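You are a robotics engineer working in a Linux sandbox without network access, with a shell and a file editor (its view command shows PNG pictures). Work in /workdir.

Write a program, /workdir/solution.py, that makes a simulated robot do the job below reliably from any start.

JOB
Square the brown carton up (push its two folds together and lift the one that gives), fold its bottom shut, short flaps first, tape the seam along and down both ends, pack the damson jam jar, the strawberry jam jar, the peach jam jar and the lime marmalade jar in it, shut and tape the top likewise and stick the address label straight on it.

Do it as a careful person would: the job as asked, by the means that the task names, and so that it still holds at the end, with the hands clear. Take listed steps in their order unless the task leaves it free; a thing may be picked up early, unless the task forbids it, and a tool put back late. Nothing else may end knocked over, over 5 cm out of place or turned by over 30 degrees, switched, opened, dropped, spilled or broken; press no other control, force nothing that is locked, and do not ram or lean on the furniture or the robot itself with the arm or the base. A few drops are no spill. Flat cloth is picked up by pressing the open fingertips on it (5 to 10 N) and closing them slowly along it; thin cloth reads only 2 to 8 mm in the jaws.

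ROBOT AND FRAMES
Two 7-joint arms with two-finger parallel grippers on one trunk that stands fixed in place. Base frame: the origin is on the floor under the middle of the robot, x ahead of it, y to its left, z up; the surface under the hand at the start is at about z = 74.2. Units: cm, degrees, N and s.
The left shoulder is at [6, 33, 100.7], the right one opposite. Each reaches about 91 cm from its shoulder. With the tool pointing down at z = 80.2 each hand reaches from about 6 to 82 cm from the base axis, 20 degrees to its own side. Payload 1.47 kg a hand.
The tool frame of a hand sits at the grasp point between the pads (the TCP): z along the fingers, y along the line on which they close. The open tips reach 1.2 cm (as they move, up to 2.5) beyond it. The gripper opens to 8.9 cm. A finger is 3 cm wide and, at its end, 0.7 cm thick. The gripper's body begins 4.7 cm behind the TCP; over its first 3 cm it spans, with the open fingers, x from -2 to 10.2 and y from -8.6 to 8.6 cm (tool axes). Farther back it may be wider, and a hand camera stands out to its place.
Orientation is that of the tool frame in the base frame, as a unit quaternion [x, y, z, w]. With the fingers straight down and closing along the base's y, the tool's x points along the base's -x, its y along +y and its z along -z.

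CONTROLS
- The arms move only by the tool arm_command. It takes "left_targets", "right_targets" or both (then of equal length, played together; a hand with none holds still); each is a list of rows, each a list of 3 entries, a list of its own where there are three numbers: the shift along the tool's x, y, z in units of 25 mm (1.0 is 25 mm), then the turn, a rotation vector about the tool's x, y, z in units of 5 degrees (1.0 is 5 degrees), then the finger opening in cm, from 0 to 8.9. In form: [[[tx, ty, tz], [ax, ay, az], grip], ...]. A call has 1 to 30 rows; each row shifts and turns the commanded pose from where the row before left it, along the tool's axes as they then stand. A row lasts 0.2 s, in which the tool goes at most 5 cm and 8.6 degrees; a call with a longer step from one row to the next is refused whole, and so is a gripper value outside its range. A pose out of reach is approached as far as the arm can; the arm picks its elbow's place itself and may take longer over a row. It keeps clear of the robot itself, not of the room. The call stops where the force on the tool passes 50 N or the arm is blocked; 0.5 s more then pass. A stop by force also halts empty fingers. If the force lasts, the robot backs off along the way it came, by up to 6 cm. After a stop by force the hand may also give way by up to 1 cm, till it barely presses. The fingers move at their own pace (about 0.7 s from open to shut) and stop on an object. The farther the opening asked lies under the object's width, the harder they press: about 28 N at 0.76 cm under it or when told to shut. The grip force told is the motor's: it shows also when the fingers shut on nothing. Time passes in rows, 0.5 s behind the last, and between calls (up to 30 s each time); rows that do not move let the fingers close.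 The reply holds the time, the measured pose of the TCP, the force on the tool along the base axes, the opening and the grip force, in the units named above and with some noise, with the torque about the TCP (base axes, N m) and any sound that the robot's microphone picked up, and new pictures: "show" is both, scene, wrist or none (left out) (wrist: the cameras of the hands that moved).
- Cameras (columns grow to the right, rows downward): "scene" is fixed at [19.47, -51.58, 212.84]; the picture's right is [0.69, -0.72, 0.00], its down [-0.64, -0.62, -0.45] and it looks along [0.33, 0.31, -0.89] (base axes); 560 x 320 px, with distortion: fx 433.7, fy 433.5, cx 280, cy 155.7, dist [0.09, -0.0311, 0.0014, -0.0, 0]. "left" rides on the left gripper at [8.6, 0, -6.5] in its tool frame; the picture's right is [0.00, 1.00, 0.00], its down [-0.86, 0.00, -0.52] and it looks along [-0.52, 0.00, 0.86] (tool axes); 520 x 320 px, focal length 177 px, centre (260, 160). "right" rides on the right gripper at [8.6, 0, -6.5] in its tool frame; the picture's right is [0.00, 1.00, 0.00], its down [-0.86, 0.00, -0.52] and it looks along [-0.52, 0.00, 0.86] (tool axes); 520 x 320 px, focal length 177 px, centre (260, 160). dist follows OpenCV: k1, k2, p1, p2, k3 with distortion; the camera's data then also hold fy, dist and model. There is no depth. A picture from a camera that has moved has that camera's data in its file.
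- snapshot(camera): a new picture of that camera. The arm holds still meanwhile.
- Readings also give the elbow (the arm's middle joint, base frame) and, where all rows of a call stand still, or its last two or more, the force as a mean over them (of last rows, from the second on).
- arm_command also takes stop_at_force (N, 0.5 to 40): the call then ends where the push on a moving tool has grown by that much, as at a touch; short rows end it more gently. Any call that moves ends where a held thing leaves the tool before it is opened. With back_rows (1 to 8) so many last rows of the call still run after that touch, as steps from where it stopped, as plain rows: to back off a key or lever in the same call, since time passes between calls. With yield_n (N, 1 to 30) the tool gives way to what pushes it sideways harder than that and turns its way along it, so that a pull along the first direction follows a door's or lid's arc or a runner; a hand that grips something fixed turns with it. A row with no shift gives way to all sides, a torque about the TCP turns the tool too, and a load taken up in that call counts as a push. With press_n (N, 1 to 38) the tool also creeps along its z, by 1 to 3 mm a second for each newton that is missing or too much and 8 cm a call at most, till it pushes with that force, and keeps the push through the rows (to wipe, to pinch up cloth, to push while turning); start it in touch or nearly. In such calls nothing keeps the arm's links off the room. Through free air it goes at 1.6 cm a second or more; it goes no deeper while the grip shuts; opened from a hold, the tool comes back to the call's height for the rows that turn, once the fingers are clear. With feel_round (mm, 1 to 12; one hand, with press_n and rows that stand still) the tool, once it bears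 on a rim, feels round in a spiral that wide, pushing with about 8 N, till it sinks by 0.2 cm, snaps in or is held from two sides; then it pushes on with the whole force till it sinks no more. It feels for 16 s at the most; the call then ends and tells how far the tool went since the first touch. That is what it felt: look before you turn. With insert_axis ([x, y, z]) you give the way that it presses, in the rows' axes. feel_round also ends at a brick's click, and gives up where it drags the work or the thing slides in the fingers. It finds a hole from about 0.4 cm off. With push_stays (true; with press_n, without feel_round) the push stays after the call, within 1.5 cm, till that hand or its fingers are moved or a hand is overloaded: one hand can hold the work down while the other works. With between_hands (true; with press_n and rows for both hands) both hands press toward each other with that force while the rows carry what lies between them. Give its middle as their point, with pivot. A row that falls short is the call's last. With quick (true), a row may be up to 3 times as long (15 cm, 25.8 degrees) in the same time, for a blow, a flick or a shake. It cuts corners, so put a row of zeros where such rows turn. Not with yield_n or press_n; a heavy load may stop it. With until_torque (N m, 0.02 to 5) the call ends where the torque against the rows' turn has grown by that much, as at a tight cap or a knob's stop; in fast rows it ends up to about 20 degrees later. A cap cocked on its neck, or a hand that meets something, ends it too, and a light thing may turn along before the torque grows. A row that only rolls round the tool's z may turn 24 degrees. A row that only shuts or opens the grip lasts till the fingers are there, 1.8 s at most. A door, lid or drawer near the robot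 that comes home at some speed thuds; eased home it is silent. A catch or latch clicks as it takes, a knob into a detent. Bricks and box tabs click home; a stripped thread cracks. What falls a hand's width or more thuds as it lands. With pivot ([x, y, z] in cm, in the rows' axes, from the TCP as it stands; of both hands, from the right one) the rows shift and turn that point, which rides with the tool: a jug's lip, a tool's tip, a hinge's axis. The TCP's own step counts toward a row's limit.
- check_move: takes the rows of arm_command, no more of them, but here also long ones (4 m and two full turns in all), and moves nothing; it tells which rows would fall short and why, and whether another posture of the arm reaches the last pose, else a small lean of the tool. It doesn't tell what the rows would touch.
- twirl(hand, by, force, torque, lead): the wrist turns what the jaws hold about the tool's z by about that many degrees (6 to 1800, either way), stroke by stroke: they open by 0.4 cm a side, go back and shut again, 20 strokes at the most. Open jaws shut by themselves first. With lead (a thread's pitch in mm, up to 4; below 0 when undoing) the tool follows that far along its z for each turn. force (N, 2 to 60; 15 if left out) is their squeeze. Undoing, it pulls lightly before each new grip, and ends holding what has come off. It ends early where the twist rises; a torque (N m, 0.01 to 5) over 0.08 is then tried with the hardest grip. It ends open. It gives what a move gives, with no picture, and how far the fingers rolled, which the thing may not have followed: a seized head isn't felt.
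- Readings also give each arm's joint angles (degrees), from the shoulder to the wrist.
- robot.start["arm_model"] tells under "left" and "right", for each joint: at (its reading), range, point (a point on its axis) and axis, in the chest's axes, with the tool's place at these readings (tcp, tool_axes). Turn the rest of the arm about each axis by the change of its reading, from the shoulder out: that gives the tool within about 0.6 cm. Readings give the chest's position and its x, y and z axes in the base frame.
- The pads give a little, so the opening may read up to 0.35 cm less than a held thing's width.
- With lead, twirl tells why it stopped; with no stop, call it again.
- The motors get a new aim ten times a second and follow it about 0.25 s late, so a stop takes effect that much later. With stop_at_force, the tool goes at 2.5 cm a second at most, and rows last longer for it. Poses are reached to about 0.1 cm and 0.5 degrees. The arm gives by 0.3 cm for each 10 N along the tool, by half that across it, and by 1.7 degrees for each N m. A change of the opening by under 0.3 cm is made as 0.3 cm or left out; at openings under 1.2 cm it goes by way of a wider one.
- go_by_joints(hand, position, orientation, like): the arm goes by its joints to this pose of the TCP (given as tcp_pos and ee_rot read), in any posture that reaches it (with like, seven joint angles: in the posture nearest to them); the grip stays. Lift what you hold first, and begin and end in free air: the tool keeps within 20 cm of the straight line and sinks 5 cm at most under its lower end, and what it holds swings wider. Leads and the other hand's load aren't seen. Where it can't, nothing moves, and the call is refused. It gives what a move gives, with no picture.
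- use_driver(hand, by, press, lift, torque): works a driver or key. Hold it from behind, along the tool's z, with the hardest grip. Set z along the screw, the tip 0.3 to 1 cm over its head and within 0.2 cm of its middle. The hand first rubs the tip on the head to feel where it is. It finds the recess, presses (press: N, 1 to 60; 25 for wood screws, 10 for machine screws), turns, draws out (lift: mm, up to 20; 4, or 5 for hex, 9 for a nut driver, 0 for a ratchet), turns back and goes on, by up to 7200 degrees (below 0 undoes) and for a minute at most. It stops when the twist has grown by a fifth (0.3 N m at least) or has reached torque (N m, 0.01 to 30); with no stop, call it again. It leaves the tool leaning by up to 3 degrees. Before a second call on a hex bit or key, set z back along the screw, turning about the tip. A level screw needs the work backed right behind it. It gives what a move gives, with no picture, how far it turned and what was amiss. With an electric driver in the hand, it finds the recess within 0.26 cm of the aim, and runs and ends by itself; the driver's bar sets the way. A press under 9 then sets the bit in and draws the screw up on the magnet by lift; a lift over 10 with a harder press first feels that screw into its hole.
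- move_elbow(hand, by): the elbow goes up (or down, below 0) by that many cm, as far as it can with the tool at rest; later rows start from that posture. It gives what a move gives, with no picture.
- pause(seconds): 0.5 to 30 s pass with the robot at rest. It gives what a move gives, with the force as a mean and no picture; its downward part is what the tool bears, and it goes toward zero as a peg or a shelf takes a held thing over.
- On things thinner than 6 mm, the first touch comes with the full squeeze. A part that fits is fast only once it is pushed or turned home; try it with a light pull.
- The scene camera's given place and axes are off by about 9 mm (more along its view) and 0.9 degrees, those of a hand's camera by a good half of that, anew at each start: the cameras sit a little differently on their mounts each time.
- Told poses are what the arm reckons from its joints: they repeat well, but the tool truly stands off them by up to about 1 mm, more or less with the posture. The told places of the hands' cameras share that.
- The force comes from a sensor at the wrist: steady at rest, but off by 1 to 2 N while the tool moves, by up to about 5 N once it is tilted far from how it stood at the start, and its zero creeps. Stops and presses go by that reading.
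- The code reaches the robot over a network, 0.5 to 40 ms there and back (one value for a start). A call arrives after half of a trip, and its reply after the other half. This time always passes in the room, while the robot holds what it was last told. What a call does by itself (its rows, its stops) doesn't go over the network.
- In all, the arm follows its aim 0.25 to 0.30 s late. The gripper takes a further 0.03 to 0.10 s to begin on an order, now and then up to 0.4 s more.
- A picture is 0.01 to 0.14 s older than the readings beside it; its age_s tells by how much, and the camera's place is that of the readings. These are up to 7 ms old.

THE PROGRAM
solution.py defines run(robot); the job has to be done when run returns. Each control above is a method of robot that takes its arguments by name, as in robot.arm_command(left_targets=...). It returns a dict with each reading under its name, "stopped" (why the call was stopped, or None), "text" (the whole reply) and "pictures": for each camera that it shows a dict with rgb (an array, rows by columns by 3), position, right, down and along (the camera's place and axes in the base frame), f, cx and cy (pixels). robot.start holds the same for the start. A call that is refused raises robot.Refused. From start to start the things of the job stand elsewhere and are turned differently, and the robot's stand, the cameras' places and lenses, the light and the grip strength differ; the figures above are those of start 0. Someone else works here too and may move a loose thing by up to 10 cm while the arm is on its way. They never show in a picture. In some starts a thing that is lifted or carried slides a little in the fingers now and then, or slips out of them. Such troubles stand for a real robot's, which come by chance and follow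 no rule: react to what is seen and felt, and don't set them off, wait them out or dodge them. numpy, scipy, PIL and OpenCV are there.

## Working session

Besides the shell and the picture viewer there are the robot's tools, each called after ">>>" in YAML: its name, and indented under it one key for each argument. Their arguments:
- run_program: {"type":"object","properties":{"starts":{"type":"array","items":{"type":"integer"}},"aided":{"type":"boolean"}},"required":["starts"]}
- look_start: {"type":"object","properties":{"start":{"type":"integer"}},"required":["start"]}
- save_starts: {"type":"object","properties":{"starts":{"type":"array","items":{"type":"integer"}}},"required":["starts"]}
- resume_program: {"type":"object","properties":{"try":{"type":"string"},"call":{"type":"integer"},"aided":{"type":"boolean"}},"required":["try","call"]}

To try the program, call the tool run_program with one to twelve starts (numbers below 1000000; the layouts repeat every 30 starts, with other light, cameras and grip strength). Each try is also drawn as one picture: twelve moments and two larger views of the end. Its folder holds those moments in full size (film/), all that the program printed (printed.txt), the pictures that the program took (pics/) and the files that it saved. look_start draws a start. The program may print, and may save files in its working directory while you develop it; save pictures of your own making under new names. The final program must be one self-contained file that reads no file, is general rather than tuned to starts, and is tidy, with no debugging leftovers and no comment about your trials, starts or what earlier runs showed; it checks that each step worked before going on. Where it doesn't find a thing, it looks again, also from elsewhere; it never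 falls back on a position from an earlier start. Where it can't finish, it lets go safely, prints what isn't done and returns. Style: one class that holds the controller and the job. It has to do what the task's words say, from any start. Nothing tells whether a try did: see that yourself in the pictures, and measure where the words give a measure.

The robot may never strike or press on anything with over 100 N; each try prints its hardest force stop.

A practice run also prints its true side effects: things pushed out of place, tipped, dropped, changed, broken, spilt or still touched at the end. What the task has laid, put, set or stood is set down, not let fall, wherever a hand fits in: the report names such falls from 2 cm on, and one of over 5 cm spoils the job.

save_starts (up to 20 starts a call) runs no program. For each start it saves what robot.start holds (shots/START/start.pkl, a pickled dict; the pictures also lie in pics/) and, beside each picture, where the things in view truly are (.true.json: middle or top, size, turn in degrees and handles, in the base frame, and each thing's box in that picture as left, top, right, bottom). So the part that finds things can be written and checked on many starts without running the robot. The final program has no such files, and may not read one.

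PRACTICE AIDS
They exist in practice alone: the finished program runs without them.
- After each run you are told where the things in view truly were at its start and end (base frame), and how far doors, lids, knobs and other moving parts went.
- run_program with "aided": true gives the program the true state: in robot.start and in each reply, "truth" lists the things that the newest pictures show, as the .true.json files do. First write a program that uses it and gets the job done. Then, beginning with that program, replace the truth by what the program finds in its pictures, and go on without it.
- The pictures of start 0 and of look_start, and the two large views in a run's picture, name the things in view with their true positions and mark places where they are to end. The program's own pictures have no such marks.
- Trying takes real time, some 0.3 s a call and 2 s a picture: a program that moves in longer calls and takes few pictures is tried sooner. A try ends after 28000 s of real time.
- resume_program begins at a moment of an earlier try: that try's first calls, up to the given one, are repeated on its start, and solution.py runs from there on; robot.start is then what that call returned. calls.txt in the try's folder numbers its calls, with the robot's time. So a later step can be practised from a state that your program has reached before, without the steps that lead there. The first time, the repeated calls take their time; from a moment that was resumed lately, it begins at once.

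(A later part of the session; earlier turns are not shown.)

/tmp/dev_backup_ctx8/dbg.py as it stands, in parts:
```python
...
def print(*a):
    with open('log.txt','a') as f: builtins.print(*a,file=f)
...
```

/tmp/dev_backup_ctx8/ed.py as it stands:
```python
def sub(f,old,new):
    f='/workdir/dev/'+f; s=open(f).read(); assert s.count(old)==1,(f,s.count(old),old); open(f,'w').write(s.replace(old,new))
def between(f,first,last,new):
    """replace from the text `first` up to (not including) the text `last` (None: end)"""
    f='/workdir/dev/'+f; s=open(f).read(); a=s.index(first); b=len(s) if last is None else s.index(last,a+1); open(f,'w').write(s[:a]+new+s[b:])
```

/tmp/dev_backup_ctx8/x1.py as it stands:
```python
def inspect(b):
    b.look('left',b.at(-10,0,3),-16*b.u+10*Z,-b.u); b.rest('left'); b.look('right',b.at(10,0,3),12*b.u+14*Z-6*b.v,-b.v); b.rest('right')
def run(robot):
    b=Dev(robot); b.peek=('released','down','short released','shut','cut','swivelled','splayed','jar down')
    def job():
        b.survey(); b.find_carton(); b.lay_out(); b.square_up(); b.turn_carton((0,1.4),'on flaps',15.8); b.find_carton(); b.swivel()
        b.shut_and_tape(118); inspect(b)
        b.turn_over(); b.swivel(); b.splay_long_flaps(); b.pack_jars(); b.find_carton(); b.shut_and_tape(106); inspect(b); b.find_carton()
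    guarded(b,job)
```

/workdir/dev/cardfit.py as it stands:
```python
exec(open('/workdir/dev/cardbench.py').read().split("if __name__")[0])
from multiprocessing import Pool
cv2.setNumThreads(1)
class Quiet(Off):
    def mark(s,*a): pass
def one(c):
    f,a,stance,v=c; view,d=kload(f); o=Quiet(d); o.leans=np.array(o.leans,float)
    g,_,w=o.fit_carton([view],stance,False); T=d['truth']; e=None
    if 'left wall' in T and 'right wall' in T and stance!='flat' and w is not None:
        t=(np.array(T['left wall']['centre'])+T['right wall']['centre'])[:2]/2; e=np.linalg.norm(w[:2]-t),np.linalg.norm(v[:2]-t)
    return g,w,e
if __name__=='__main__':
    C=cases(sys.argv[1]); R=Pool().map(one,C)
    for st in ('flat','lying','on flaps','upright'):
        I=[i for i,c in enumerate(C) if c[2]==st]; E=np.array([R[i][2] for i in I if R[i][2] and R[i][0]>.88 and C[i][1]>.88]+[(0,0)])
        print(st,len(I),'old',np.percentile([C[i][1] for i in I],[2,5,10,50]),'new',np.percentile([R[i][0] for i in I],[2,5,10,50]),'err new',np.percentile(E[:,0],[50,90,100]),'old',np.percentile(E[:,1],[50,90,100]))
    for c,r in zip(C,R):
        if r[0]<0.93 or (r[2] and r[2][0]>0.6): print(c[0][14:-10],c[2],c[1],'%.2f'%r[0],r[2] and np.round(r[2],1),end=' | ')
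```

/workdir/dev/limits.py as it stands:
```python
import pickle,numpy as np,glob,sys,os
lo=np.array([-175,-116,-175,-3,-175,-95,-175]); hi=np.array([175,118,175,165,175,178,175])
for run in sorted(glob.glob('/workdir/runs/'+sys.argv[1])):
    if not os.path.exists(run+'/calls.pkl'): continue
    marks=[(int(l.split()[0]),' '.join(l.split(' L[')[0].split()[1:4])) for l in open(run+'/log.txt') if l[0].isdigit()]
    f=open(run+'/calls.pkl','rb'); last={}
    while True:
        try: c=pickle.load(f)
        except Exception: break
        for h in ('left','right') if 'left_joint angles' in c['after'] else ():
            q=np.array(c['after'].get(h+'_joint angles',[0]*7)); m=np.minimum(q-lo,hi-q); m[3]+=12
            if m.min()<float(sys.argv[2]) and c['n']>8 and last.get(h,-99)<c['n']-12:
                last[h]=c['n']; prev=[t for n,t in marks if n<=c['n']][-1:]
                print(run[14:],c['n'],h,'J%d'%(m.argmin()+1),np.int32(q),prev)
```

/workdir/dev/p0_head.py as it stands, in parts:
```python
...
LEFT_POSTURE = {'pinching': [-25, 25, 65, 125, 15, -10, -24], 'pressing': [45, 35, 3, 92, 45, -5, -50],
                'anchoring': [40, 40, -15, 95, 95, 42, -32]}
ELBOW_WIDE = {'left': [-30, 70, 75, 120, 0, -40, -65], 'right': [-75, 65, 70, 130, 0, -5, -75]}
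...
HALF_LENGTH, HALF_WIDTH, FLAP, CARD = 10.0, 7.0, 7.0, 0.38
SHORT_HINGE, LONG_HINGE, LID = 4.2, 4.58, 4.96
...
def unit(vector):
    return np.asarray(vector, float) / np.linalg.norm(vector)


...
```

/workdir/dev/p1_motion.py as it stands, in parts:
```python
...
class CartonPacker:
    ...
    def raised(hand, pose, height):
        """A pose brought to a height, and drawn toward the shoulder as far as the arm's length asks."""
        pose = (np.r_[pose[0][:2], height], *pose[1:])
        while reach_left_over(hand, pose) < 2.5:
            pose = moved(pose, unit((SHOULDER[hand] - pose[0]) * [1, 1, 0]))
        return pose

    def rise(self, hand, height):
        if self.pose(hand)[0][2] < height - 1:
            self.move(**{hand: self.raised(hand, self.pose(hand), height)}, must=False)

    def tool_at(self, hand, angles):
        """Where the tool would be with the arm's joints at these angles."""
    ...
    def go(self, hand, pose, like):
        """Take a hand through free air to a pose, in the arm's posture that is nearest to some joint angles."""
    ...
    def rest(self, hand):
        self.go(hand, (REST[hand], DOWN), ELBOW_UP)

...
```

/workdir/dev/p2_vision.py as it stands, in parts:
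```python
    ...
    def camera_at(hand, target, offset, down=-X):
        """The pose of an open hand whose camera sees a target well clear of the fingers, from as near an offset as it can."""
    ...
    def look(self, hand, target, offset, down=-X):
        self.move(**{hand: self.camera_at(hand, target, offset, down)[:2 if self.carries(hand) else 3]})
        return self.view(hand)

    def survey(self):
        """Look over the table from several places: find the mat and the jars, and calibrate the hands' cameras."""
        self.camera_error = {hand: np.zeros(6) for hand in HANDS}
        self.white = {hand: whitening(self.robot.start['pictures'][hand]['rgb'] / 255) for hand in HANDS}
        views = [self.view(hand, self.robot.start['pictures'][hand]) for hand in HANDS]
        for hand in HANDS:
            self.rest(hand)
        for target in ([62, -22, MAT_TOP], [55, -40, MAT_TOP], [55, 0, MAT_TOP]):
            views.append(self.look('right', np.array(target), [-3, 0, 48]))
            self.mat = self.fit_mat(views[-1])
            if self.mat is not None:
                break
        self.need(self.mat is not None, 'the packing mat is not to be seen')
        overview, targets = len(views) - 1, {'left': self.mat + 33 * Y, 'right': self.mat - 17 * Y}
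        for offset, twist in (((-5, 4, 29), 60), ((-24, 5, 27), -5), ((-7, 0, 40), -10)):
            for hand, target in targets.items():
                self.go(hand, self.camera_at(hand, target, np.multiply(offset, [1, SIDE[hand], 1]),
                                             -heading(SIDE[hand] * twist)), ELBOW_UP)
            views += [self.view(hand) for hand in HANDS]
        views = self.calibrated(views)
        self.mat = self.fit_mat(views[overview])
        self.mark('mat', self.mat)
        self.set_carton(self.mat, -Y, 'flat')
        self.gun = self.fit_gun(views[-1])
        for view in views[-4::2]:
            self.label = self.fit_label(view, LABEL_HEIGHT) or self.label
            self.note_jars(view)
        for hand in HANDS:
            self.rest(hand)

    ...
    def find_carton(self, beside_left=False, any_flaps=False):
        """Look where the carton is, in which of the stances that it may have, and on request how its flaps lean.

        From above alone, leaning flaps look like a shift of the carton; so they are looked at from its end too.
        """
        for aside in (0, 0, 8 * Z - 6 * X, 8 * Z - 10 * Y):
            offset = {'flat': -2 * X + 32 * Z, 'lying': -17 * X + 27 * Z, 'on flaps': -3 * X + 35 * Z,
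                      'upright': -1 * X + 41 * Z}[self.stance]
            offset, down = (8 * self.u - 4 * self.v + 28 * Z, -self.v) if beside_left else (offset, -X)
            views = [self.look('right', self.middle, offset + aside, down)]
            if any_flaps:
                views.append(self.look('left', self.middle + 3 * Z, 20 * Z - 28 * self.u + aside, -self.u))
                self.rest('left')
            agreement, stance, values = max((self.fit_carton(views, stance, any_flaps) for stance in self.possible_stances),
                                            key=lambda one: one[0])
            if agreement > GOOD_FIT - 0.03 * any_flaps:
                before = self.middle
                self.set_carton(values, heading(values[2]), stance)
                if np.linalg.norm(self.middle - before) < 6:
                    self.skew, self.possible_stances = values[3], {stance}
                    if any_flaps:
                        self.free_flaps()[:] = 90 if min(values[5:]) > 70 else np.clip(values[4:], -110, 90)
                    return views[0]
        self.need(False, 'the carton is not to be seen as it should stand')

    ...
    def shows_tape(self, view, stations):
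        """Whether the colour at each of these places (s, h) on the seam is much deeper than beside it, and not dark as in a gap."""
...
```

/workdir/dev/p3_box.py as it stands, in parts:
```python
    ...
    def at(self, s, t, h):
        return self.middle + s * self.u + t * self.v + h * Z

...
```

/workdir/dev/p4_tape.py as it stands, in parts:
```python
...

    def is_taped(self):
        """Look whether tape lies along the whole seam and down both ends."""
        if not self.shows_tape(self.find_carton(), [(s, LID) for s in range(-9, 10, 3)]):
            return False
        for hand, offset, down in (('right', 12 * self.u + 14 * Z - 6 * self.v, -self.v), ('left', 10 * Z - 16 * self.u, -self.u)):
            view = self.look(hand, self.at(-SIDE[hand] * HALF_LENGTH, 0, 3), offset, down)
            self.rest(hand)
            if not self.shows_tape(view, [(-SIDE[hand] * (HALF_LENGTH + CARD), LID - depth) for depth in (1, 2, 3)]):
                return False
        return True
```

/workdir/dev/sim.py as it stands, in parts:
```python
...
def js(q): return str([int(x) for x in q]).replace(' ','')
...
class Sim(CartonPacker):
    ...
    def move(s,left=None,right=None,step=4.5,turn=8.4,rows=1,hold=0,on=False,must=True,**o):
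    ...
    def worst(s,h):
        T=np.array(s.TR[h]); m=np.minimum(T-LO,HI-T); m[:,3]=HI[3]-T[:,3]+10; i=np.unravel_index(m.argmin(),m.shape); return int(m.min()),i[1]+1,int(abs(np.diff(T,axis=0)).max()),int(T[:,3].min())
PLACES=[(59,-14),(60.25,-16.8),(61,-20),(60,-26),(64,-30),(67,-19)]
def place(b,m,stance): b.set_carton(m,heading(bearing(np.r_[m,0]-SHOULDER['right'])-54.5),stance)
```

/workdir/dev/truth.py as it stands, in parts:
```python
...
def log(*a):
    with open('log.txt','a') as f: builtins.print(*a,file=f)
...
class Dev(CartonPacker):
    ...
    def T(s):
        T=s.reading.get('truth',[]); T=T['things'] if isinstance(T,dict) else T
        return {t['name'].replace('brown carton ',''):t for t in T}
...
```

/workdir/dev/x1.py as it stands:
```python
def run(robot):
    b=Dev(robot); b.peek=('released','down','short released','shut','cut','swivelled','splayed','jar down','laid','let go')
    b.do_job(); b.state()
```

```bash
cd /workdir && python3 dev/limits.py '083*' 14 | grep left | head -30; cat > dev/study19.py <<'E'
exec(open('/workdir/dev/sim.py').read())
for name,tgt,off in (('flaps',lambda b:b.middle+3*Z,lambda b:20*Z-28*b.u),('tape',lambda b:b.at(-HALF_LENGTH,0,3),lambda b:10*Z-16*b.u)):
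  for stance in ('on flaps','upright'):
    for m in PLACES:
        b=Sim(['left']); place(b,m,stance); b.rest('left'); q0=b.reading['left_joint angles']
        pose=b.camera_at('left',tgt(b),off(b),-b.u)
        b.move(left=pose); out=[js(b.reading['left_joint angles']),b.worst('left')]
        b.rest('left'); b.go('left',pose,[40,20,5,120,0,-20,0]); out.append(js(b.reading['left_joint angles']))
        print(name,stance,m,np.round(pose[0]),np.round(pose[1][:,2],2),np.round(pose[1][:,0],2),out)
print(q0)
E
python3 dev/study19.py
```

```text
083_start189 216 left J1 [ 175  -75 -108  134   11  -78  -69] ['tape [0.23 0.23']
083_start193 294 left J1 [ 170  -43 -117  146   14  -66  -41] ['splayed']
083_start193 521 left J1 [ 175  -78 -120  133    0  -80  -61] ['tape [0.29 0.29']
083_start195 228 left J1 [ 175  -71 -110  133   10  -74  -65] ['tape [0.39 0.39']
083_start195 321 left J5 [  62    6  -16  135  175   32 -174] ['splayed']
083_start202 305 left J1 [ 169  -42 -117  146   14  -66  -40] ['splayed']
083_start202 539 left J1 [ 175  -76 -121  133    1  -81  -59] ['tape [0.41 0.39']
083_start207 536 left J1 [ 162   20 -118  154    0  -37   17] ['tape [0.38 0.34']
083_start209 746 left J1 [ 174  -41 -117  149   16  -69  -39] ['splayed']
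083_start209 1088 left J1 [ 175  -82 -118  137    0  -87  -65] ['tape [0.37 0.28']
flaps on flaps (59, -14) [41. -2. 98.] [ 0.76 -0.51 -0.4 ] [ 0.31 -0.26  0.92] ['[28,0,31,157,33,-47,-16]', (9, np.int64(4), 9, 122), '[47,0,12,157,33,-47,-15]']
flaps on flaps (60.25, -16.8) [41. -2. 98.] [ 0.74 -0.57 -0.35] [ 0.27 -0.22  0.94] ['[65,1,-11,159,19,-51,-6]', (9, np.int64(4), 10, 122), '[43,1,11,158,20,-51,-7]']
flaps on flaps (61, -20) [42. -4. 99.] [ 0.71 -0.62 -0.33] [ 0.25 -0.22  0.94] ['[92,6,-44,156,7,-51,2]', (11, np.int64(4), 15, 121), '[42,4,7,156,11,-51,-4]']
flaps on flaps (60, -26) [43. -8. 99.] [ 0.64 -0.69 -0.33] [ 0.23 -0.25  0.94] ['[169,-20,-113,148,16,-51,-25]', (5, np.int64(1), 28, 121), '[42,9,5,149,2,-49,-1]']
flaps on flaps (64, -30) [ 49. -11.  99.] [ 0.59 -0.74 -0.33] [ 0.21 -0.26  0.94] ['[58,6,-13,122,161,20,-163]', (11, np.int64(7), 26, 121), '[34,17,6,137,-13,-44,4]']
flaps on flaps (67, -19) [48. -3. 99.] [ 0.71 -0.63 -0.33] [ 0.25 -0.22  0.94] ['[154,-25,-106,148,15,-51,-31]', (18, np.int64(4), 26, 121), '[35,9,3,149,-3,-49,0]']
flaps upright (59, -14) [41. -2. 91.] [ 0.77 -0.52 -0.37] [ 0.29 -0.23  0.93] ['[56,18,0,157,23,-64,-3]', (4, np.int64(4), 11, 123), '[52,18,4,157,24,-65,-5]']
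flaps upright (60.25, -16.8) [41. -2. 92.] [ 0.74 -0.58 -0.33] [ 0.26 -0.21  0.94] ['[83,21,-32,159,10,-65,11]', (4, np.int64(4), 14, 122), '[46,18,6,158,16,-68,-3]']
flaps upright (61, -20) [42. -4. 92.] [ 0.71 -0.62 -0.33] [ 0.25 -0.22  0.94] ['[103,36,-60,154,-4,-64,33]', (8, np.int64(4), 26, 122), '[46,20,2,154,9,-65,-1]']
flaps upright (60, -26) [43. -8. 92.] [ 0.64 -0.69 -0.33] [ 0.23 -0.25  0.94] ['[175,-41,-119,146,14,-65,-39]', (0, np.int64(1), 29, 122), '[43,23,5,147,2,-61,-2]']
flaps upright (64, -30) [ 49. -11.  92.] [ 0.59 -0.74 -0.33] [ 0.21 -0.26  0.94] ['[60,13,-16,125,164,30,-165]', (9, np.int64(7), 26, 121), '[37,28,4,135,-11,-54,1]']
flaps upright (67, -19) [48. -3. 92.] [ 0.71 -0.63 -0.33] [ 0.25 -0.22  0.94] ['[163,-44,-115,146,12,-63,-43]', (11, np.int64(1), 31, 122), '[35,23,2,147,-2,-61,0]']
tape on flaps (59, -14) [41. -1. 89.] [ 0.79 -0.55 -0.28] [ 0.23 -0.16  0.96] ['[75,32,-21,155,18,-76,13]', (1, np.int64(4), 13, 123), '[48,31,5,154,19,-80,-1]']
tape on flaps (60.25, -16.8) [43. -3. 89.] [ 0.76 -0.59 -0.28] [ 0.22 -0.17  0.96] ['[93,43,-45,152,8,-71,31]', (5, np.int64(4), 19, 122), '[45,32,6,150,13,-77,-2]']
tape on flaps (61, -20) [44. -5. 89.] [ 0.72 -0.63 -0.28] [ 0.21 -0.18  0.96] ['[186,-45,-133,144,9,-77,-32]', (-11, np.int64(1), 35, 122), '[46,33,2,146,7,-73,-1]']
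tape on flaps (60, -26) [ 45. -10.  89.] [ 0.65 -0.7  -0.28] [ 0.19 -0.2   0.96] ['[179,-55,-122,138,6,-71,-46]', (-4, np.int64(1), 40, 122), '[43,35,4,139,1,-68,-3]']
tape on flaps (64, -30) [ 50. -13.  89.] [ 0.6  -0.75 -0.28] [ 0.17 -0.22  0.96] ['[60,22,-16,123,167,39,-166]', (7, np.int64(5), 23, 121), '[38,39,3,127,-10,-60,0]']
tape on flaps (67, -19) [50. -4. 89.] [ 0.72 -0.64 -0.28] [ 0.21 -0.18  0.96] ['[167,-58,-119,138,4,-69,-50]', (7, np.int64(1), 35, 122), '[36,35,2,139,-2,-68,-1]']
tape upright (59, -14) [41. -1. 82.] [ 0.79 -0.55 -0.28] [ 0.23 -0.16  0.96] ['[87,54,-31,150,20,-80,32]', (0, np.int64(4), 17, 123), '[47,47,5,147,17,-89,0]']
tape upright (60.25, -16.8) [43. -3. 82.] [ 0.76 -0.59 -0.28] [ 0.22 -0.17  0.96] ['[69,49,-19,144,13,-81,17]', (0, np.int64(4), 69, 123), '[48,47,1,143,11,-85,1]']
tape upright (61, -20) [44. -5. 82.] [ 0.72 -0.63 -0.28] [ 0.21 -0.18  0.96] ['[188,-60,-138,138,2,-83,-36]', (-13, np.int64(1), 27, 123), '[45,47,2,139,6,-81,0]']
tape upright (60, -26) [ 45. -10.  82.] [ 0.65 -0.7  -0.28] [ 0.19 -0.2   0.96] ['[180,-70,-126,133,-2,-75,-52]', (-5, np.int64(1), 44, 122), '[44,48,4,133,0,-76,-3]']
tape upright (64, -30) [ 50. -13.  82.] [ 0.6  -0.75 -0.28] [ 0.17 -0.22  0.96] ['[62,32,-18,122,170,48,-165]', (4, np.int64(5), 23, 122), '[36,51,6,121,-10,-66,-3]']
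tape upright (67, -19) [50. -4. 82.] [ 0.72 -0.64 -0.28] [ 0.21 -0.18  0.96] ['[169,-72,-125,133,-4,-72,-54]', (5, np.int64(1), 44, 122), '[37,48,1,132,-2,-75,-1]']
[ -1.62 -29.21  -2.64 119.01  -1.28  90.18  -3.92]
```

```bash
cd /workdir && cat > dev/study19.py <<'E'
exec(open('/workdir/dev/sim.py').read())
for name,tgt,off in (('flaps',lambda b:b.middle+3*Z,lambda b:20*Z-28*b.u),('tape',lambda b:b.at(-HALF_LENGTH,0,3),lambda b:10*Z-16*b.u)):
  for stance in ('on flaps','upright'):
    for m in PLACES:
        b=Sim(['left']); place(b,m,stance); b.rest('left'); q0=b.reading['left_joint angles']; p0=b.pose('left')[0]
        pose=b.camera_at('left',tgt(b),off(b),-b.u)
        b.go('left',pose,[42,30,5,140,5,-65,0]); q1=b.reading['left_joint angles']
        P=np.array([b.tool_at('left',q)[0] for q in np.linspace(q0,q1,21)])
        d=unit(pose[0]-p0); dev=np.linalg.norm((P-p0)-np.outer((P-p0)@d,d),axis=1).max()
        near=np.linalg.norm((P-b.middle)[:,:2],axis=1)
        b.TR['left']=[]; b.rise('left',107); 
        print(name,stance,m,js(q1),'dev %.1f'%dev,'minz %.1f'%(P[:,2].min()-pose[0][2]),'nearest',np.round(P[near.argmin()]),round(near.min()), 'maxx',np.round(P[P[:,0].argmax()]),js(b.reading['left_joint angles']))
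E
python3 dev/study19.py
```

```text
flaps on flaps (59, -14) [46,0,13,157,33,-47,-15] dev 10.8 minz -0.1 nearest [47. -0. 99.] 18 maxx [ 51.  11. 103.] [44,-14,18,150,56,-29,-37]
flaps on flaps (60.25, -16.8) [47,1,7,159,20,-51,-7] dev 12.2 minz -0.3 nearest [48.  1. 98.] 22 maxx [ 52.  11. 101.] [46,-15,10,155,32,-32,-19]
flaps on flaps (61, -20) [44,4,6,156,11,-51,-4] dev 13.2 minz -0.2 nearest [48. -1. 98.] 23 maxx [ 54.  13. 101.] [44,-12,7,154,17,-33,-9]
flaps on flaps (60, -26) [42,9,6,149,2,-49,-2] dev 14.6 minz -0.0 nearest [45. -7. 98.] 24 maxx [ 55.  10. 101.] [42,-5,5,147,1,-32,0]
flaps on flaps (64, -30) [35,17,5,137,-14,-45,4] dev 16.3 minz -0.0 nearest [ 49. -11.  99.] 25 maxx [ 60.  10. 102.] [31,5,6,134,-23,-31,15]
flaps on flaps (67, -19) [36,9,2,149,-3,-49,1] dev 13.7 minz -0.0 nearest [50. -1. 98.] 24 maxx [ 57.  13. 101.] [35,-5,1,147,-7,-32,5]
flaps upright (59, -14) [49,18,7,157,24,-65,-6] dev 14.1 minz -0.2 nearest [49.  1. 92.] 18 maxx [54. 12. 98.] [49,-15,13,152,51,-32,-33]
flaps upright (60.25, -16.8) [46,18,6,158,16,-68,-3] dev 15.0 minz -0.3 nearest [49.  1. 92.] 21 maxx [55. 11. 97.] [46,-16,10,157,30,-33,-17]
flaps upright (61, -20) [44,20,5,154,9,-65,-2] dev 15.3 minz -0.1 nearest [49. -1. 92.] 22 maxx [56. 12. 97.] [44,-12,7,154,17,-33,-9]
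flaps upright (60, -26) [43,23,5,147,2,-61,-2] dev 16.4 minz 0.0 nearest [48. -6. 92.] 24 maxx [57. 12. 98.] [42,-5,5,147,1,-32,0]
flaps upright (64, -30) [37,28,4,135,-11,-54,1] dev 17.4 minz 0.0 nearest [51. -9. 92.] 25 maxx [61. 12. 99.] [31,5,6,134,-23,-31,15]
flaps upright (67, -19) [36,23,1,147,-3,-61,0] dev 15.2 minz 0.0 nearest [53. -0. 92.] 24 maxx [59. 14. 97.] [35,-5,1,147,-7,-32,5]
tape on flaps (59, -14) [47,31,7,154,19,-80,-1] dev 16.7 minz -0.3 nearest [50.  0. 89.] 17 maxx [57. 12. 96.] [48,-12,11,157,35,-42,-18]
tape on flaps (60.25, -16.8) [45,32,5,150,13,-77,-2] dev 16.8 minz -0.0 nearest [52. -0. 90.] 18 maxx [58. 11. 95.] [46,-8,7,153,24,-40,-12]
tape on flaps (61, -20) [44,33,4,146,7,-73,-2] dev 17.0 minz -0.0 nearest [51. -3. 90.] 20 maxx [59. 12. 96.] [44,-4,5,149,13,-39,-7]
tape on flaps (60, -26) [43,35,4,139,1,-68,-3] dev 18.0 minz 0.0 nearest [50. -8. 90.] 21 maxx [60.  8. 96.] [42,1,5,143,2,-38,-1]
tape on flaps (64, -30) [38,39,3,127,-10,-60,0] dev 18.8 minz 0.0 nearest [ 53. -11.  89.] 22 maxx [64.  7. 96.] [34,11,5,130,-18,-36,10]
tape on flaps (67, -19) [37,35,1,139,-2,-68,0] dev 16.6 minz 0.0 nearest [55. -2. 90.] 21 maxx [62. 10. 95.] [36,1,1,142,-5,-38,3]
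tape upright (59, -14) [47,47,6,147,17,-89,0] dev 19.2 minz -0.1 nearest [51. -0. 83.] 16 maxx [59. 12. 93.] [47,-12,12,157,35,-42,-18]
tape upright (60.25, -16.8) [45,47,4,143,11,-85,-1] dev 19.0 minz -0.0 nearest [53. -1. 84.] 17 maxx [60. 11. 92.] [45,-8,8,154,24,-40,-12]
tape upright (61, -20) [44,47,4,139,6,-81,-2] dev 19.1 minz 0.0 nearest [52. -3. 84.] 19 maxx [61. 11. 93.] [44,-4,6,149,13,-39,-7]
tape upright (60, -26) [44,48,4,133,0,-76,-3] dev 19.9 minz 0.0 nearest [51. -8. 84.] 20 maxx [62. 10. 94.] [43,1,5,143,2,-38,-1]
tape upright (64, -30) [39,51,2,121,-10,-67,0] dev 20.5 minz 0.0 nearest [ 53. -12.  83.] 21 maxx [65.  9. 95.] [35,11,5,130,-18,-36,10]
tape upright (67, -19) [38,48,0,132,-2,-75,0] dev 18.5 minz 0.0 nearest [56. -3. 84.] 20 maxx [64. 12. 93.] [36,1,1,142,-5,-38,3]
```

```bash
cd /workdir && cat > /tmp/e.py <<'E'
exec(open('/workdir/dev/ed.py').read())
sub('p0_head.py',"""                'anchoring': [40, 40, -15, 95, 95, 42, -32]}""","""                'anchoring': [40, 40, -15, 95, 95, 42, -32], 'looking': [42, 5, 5, 148, 8, -45, -5]}""")
sub('p2_vision.py',"""    def survey(self):""","""    def look_from_left_end(self, target, offset):
        pose = self.camera_at('left', target, offset, -self.u)
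        self.go('left', self.raised('left', pose, max(pose[0][2], 98)), LEFT_POSTURE['looking'])
        view = self.look('left', target, offset, -self.u)
        self.rest('left')
        return view

    def survey(self):""")
sub('p2_vision.py',"""                views.append(self.look('left', self.middle + 3 * Z, 20 * Z - 28 * self.u + aside, -self.u))
                self.rest('left')
""","""                views.append(self.look_from_left_end(self.middle + 3 * Z, 20 * Z - 28 * self.u + aside))
""")
between('p4_tape.py',"""        if not self.shows_tape(self.find_carton(), [(s, LID) for s in range(-9, 10, 3)]):""","""        return True
""","""XXX""") if False else None
s=open('/workdir/dev/p4_tape.py').read()
i=s.index("    def is_taped(self):")
s=s[:i]+'''    def is_taped(self):
        """Look whether tape lies along the whole seam and down both ends."""
        def down_end(side):
            return [(side * (HALF_LENGTH + CARD), LID - depth) for depth in (1, 2, 3)]

        if not self.shows_tape(self.find_carton(), [(s, LID) for s in range(-9, 10, 3)]):
            return False
        right = self.look('right', self.at(HALF_LENGTH, 0, 3), 12 * self.u + 14 * Z - 6 * self.v, -self.v)
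        self.rest('right')
        left = self.look_from_left_end(self.at(-HALF_LENGTH, 0, 3), 10 * Z - 16 * self.u)
        return self.shows_tape(right, down_end(1)) and self.shows_tape(left, down_end(-1))
'''
open('/workdir/dev/p4_tape.py','w').write(s)
E
cp -r dev/p*.py /tmp/ && python3 /tmp/e.py && cat > dev/study19.py <<'E'
exec(open('/workdir/dev/sim.py').read())
Sim.view=lambda s,h:s.log.append('view '+js(s.reading[h+'_joint angles']))
for name,tgt,off in (('flaps',lambda b:b.middle+3*Z,lambda b:20*Z-28*b.u),('flaps2',lambda b:b.middle+3*Z,lambda b:28*Z-28*b.u-6*X),('flaps3',lambda b:b.middle+3*Z,lambda b:28*Z-28*b.u-10*Y),('tape',lambda b:b.at(-HALF_LENGTH,0,3),lambda b:10*Z-16*b.u)):
  for stance in ('on flaps','upright'):
    for m in PLACES[::2]+[(57,-10)]:
        b=Sim(['left']); place(b,m,stance); b.rest('left'); b.log=[]
        b.look_from_left_end(tgt(b),off(b)); T=np.array(b.TR['left'])
        print(name,stance,m,b.log[:2],b.worst('left')[:3],int(T[:,3].max()))
E
cat dev/b.sh; cat dev/kv.py | head -20; dev/b.sh dev/x1.py; python3 dev/study19.py
```

```text
#!/bin/bash
cd /workdir; cat dev/p[0-9]_*.py dev/truth.py "$@" > solution.py; python3 -m py_compile solution.py
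# offline helpers for saved views
import glob,pickle,sys
exec(''.join(open(f).read() for f in sorted(glob.glob('/workdir/dev/p[0-9]_*.py'))))
from PIL import Image
np.set_printoptions(precision=2,suppress=True,linewidth=200)
import os,re
NEW_WHITE=True
WHITES=pickle.load(open('/workdir/dev/whites.pkl','rb')) if os.path.exists('/workdir/dev/whites.pkl') else {}
def kload(f):
    d=pickle.load(open(f,'rb'))
    if NEW_WHITE and not (d['white']==1).all(): d['white']=WHITES.get((int(re.search(r'start(\d+)',f).group(1)),d['hand']),d['white'])
    v=d['view']; v['rgb']=v['rgb'].astype(np.float32)/255; v['hsv']=cv2.cvtColor(v['rgb']*d['white'],cv2.COLOR_RGB2HSV) if os.environ.get('OLD') else balanced(v['rgb'],d['white']); return v,d
def overlay(v,shapes=(),mask=None):
    im=(v['rgb']*255).astype(np.uint8).copy()
    if mask is not None: im[mask]=(0.5*im[mask]+np.array([127,0,127])).astype(np.uint8)
    for sh in shapes:
        m=(drawn(v,sh)>0.5).astype(np.uint8); cs,_=cv2.findContours(m,cv2.RETR_LIST,cv2.CHAIN_APPROX_NONE); cv2.drawContours(im,cs,-1,(0,0,255),1)
    return im
def sheet(ims,cols,out='/workdir/v/a.png',scale=1):
    h=max(i.shape[0] for i in ims); w=max(i.shape[1] for i in ims); rows=-(-len(ims)//cols); S=np.zeros((rows*h,cols*w,3),np.uint8)
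flaps on flaps (59, -14) ['[49,0,10,157,33,-47,-15]', 'view [49,0,10,157,33,-47,-15]'] (15, np.int64(4), 10) 157
flaps on flaps (61, -20) ['[43,4,6,156,11,-51,-4]', 'view [43,4,6,156,11,-51,-4]'] (16, np.int64(4), 6) 156
flaps on flaps (64, -30) ['[35,17,4,137,-14,-45,5]', 'view [35,17,4,137,-14,-45,5]'] (35, np.int64(4), 4) 137
flaps on flaps (57, -10) ['[54,0,14,153,55,-45,-31]', 'view [54,0,14,154,55,-45,-30]'] (18, np.int64(4), 10) 154
flaps upright (59, -14) ['[49,1,10,159,31,-51,-12]', 'view [48,18,9,157,24,-65,-6]'] (13, np.int64(4), 7) 159
flaps upright (61, -20) ['[43,5,6,156,11,-52,-4]', 'view [43,20,6,154,9,-65,-3]'] (16, np.int64(4), 6) 156
flaps upright (64, -30) ['[35,18,4,137,-14,-45,4]', 'view [37,28,3,135,-11,-54,1]'] (35, np.int64(4), 4) 137
flaps upright (57, -10) ['[54,0,13,154,52,-48,-27]', 'view [52,18,11,155,39,-62,-14]'] (16, np.int64(4), 11) 156Traceback (most recent call last):
  File "/workdir/dev/study19.py", line 8, in <module>
    print(name,stance,m,b.log[:2],b.worst('left')[:3],int(T[:,3].max()))
                                  ~~~~~~~^^^^^^^^
  File "<string>", line 39, in worst
    return umr_maximum(a, axis, None, out, keepdims, initial, where)
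ValueError: zero-size array to reduction operation maximum which has no identity
```

```bash
cd /workdir && sed -i "s/T=np.array(b.TR\['left'\])/b.TR['left']+=[b.reading['left_joint angles']]*2; T=np.array(b.TR['left'])/; s/b.worst('left')\[:3\]/b.worst('left')[0]/" dev/study19.py && python3 dev/study19.py | tail -24
```

```text
flaps2 on flaps (59, -14) ['[65,-17,12,143,95,-38,-75]', 'view [65,-17,12,143,95,-38,-75]'] 29 143
flaps2 on flaps (61, -20) ['[21,-30,36,161,21,-18,-6]', 'view [21,-30,36,161,21,-18,-6]'] 11 161
flaps2 on flaps (64, -30) ['[43,-6,6,144,6,-22,-14]', 'view [43,-6,6,144,6,-22,-14]'] 28 144
flaps2 on flaps (57, -10) ['[74,-15,9,139,104,-48,-81]', 'view [74,-15,9,139,104,-48,-81]'] 33 139
flaps2 upright (59, -14) ['[55,-4,20,148,76,-40,-54]', 'view [55,-4,20,148,76,-40,-54]'] 24 148
flaps2 upright (61, -20) ['[46,-6,19,155,45,-36,-32]', 'view [46,-6,19,155,45,-36,-32]'] 17 155
flaps2 upright (64, -30) ['[43,3,6,147,5,-35,-13]', 'view [43,3,6,147,5,-35,-13]'] 25 147
flaps2 upright (57, -10) ['[58,-3,23,144,91,-46,-63]', 'view [58,-3,23,144,91,-46,-63]'] 28 144
flaps3 on flaps (59, -14) ['[57,0,17,120,110,-44,-101]', 'view [57,0,17,120,110,-44,-101]'] 50 120
flaps3 on flaps (61, -20) ['[38,5,32,111,112,-37,-112]', 'view [38,5,32,111,112,-37,-112]'] 53 119
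flaps3 on flaps (64, -30) ['[11,36,71,89,98,-48,-129]', 'view [11,36,71,89,98,-48,-129]'] 45 119
flaps3 on flaps (57, -10) ['[64,-2,16,124,111,-51,-94]', 'view [64,-2,16,124,111,-51,-94]'] 43 124
flaps3 upright (59, -14) ['[53,4,23,131,93,-42,-78]', 'view [53,4,23,131,93,-42,-78]'] 41 131
flaps3 upright (61, -20) ['[50,8,20,123,91,-34,-85]', 'view [50,8,20,123,91,-34,-85]'] 49 123
flaps3 upright (64, -30) ['[88,16,-39,123,5,-7,-7]', 'view [88,16,-39,123,5,-7,-7]'] 49 123
flaps3 upright (57, -10) ['[60,2,22,134,98,-49,-75]', 'view [60,2,22,134,98,-49,-75]'] 38 134
tape on flaps (59, -14) ['[48,7,9,159,24,-62,-6]', 'view [47,31,7,154,19,-80,-1]'] 13 159
tape on flaps (61, -20) ['[43,12,6,150,9,-57,-4]', 'view [43,33,5,146,7,-73,-3]'] 21 151
tape on flaps (64, -30) ['[36,23,4,131,-12,-49,3]', 'view [38,39,4,127,-10,-60,0]'] 34 131
tape on flaps (57, -10) ['[52,4,11,157,42,-56,-20]', 'view [51,30,9,154,32,-76,-8]'] 15 157
tape upright (59, -14) ['[48,7,9,159,24,-62,-6]', 'view [47,47,5,147,17,-89,0]'] 5 159
tape upright (61, -20) ['[43,12,6,150,9,-57,-4]', 'view [43,47,4,139,6,-81,-2]'] 13 151
tape upright (64, -30) ['[36,23,4,131,-12,-49,3]', 'view [38,51,3,121,-10,-66,-1]'] 28 131
tape upright (57, -10) ['[52,4,12,162,38,-64,-10]', 'view [51,48,7,150,27,-92,2]'] 2 162
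```

```bash
cd /workdir && sed -i 's/10 \* Z - 16 \* self.u)/14 * Z - 15 * self.u)/' dev/p4_tape.py && sed -i 's/10\*Z-16\*b.u/14*Z-15*b.u/' dev/study19.py && python3 dev/study19.py | tail -8; dev/b.sh dev/x1.py; cat dev/x1.py; (time python3 dev/cardfit.py '083_start20*' | tail -8) 2>&1
```

```text
tape on flaps (59, -14) ['[43,-5,16,157,37,-37,-17]', 'view [43,8,14,158,28,-50,-9]'] 14 158
tape on flaps (61, -20) ['[44,1,6,152,14,-37,-7]', 'view [43,13,6,151,11,-49,-4]'] 20 152
tape on flaps (64, -30) ['[29,15,11,132,-15,-31,5]', 'view [33,24,9,132,-11,-39,0]'] 40 132
tape on flaps (57, -10) ['[-6,-29,61,159,16,-11,11]', 'view [-34,-25,91,160,15,-27,17]'] 12 160
tape upright (59, -14) ['[48,-5,11,159,34,-40,-14]', 'view [47,26,8,156,21,-67,-2]'] 12 160
tape upright (61, -20) ['[44,1,6,152,14,-37,-7]', 'view [43,28,5,148,9,-60,-3]'] 20 152
tape upright (64, -30) ['[29,15,11,132,-15,-31,5]', 'view [34,36,7,129,-9,-48,-2]'] 40 132
tape upright (57, -10) ['[51,-6,17,152,67,-36,-40]', 'view [49,25,13,155,36,-61,-10]'] 15 157
def run(robot):
    b=Dev(robot); b.peek=('released','down','short released','shut','cut','swivelled','splayed','jar down','laid','let go')
    b.do_job(); b.state()
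flat 18 old [0.95 0.95 0.95 0.96] new [0.95 0.95 0.95 0.96] err new [0. 0. 0.] old [0. 0. 0.]
lying 12 old [0.92 0.93 0.93 0.94] new [0.92 0.92 0.92 0.95] err new [0.21 0.33 0.45] old [0.19 0.33 0.45]
on flaps 50 old [0.93 0.94 0.94 0.96] new [0.94 0.94 0.95 0.96] err new [0.12 0.25 0.33] old [0.12 0.25 0.3 ]
upright 67 old [0.92 0.93 0.93 0.95] new [0.93 0.93 0.93 0.95] err new [0.1  0.22 0.3 ] old [0.1  0.21 0.3 ]
083_start204/k052 lying 0.92 0.92 [0.3 0.3] | 083_start204/k260 lying 0.93 0.92 [0.5 0.4] | 083_start204/k279 upright 0.93 0.93 [0.3 0.3] | 083_start204/k550 upright 0.93 0.93 [0.1 0.1] | 083_start204/k592 upright 0.92 0.92 [0.2 0.2] | 
real	0m54.874s
user	1m45.095s
sys	0m1.315s
```

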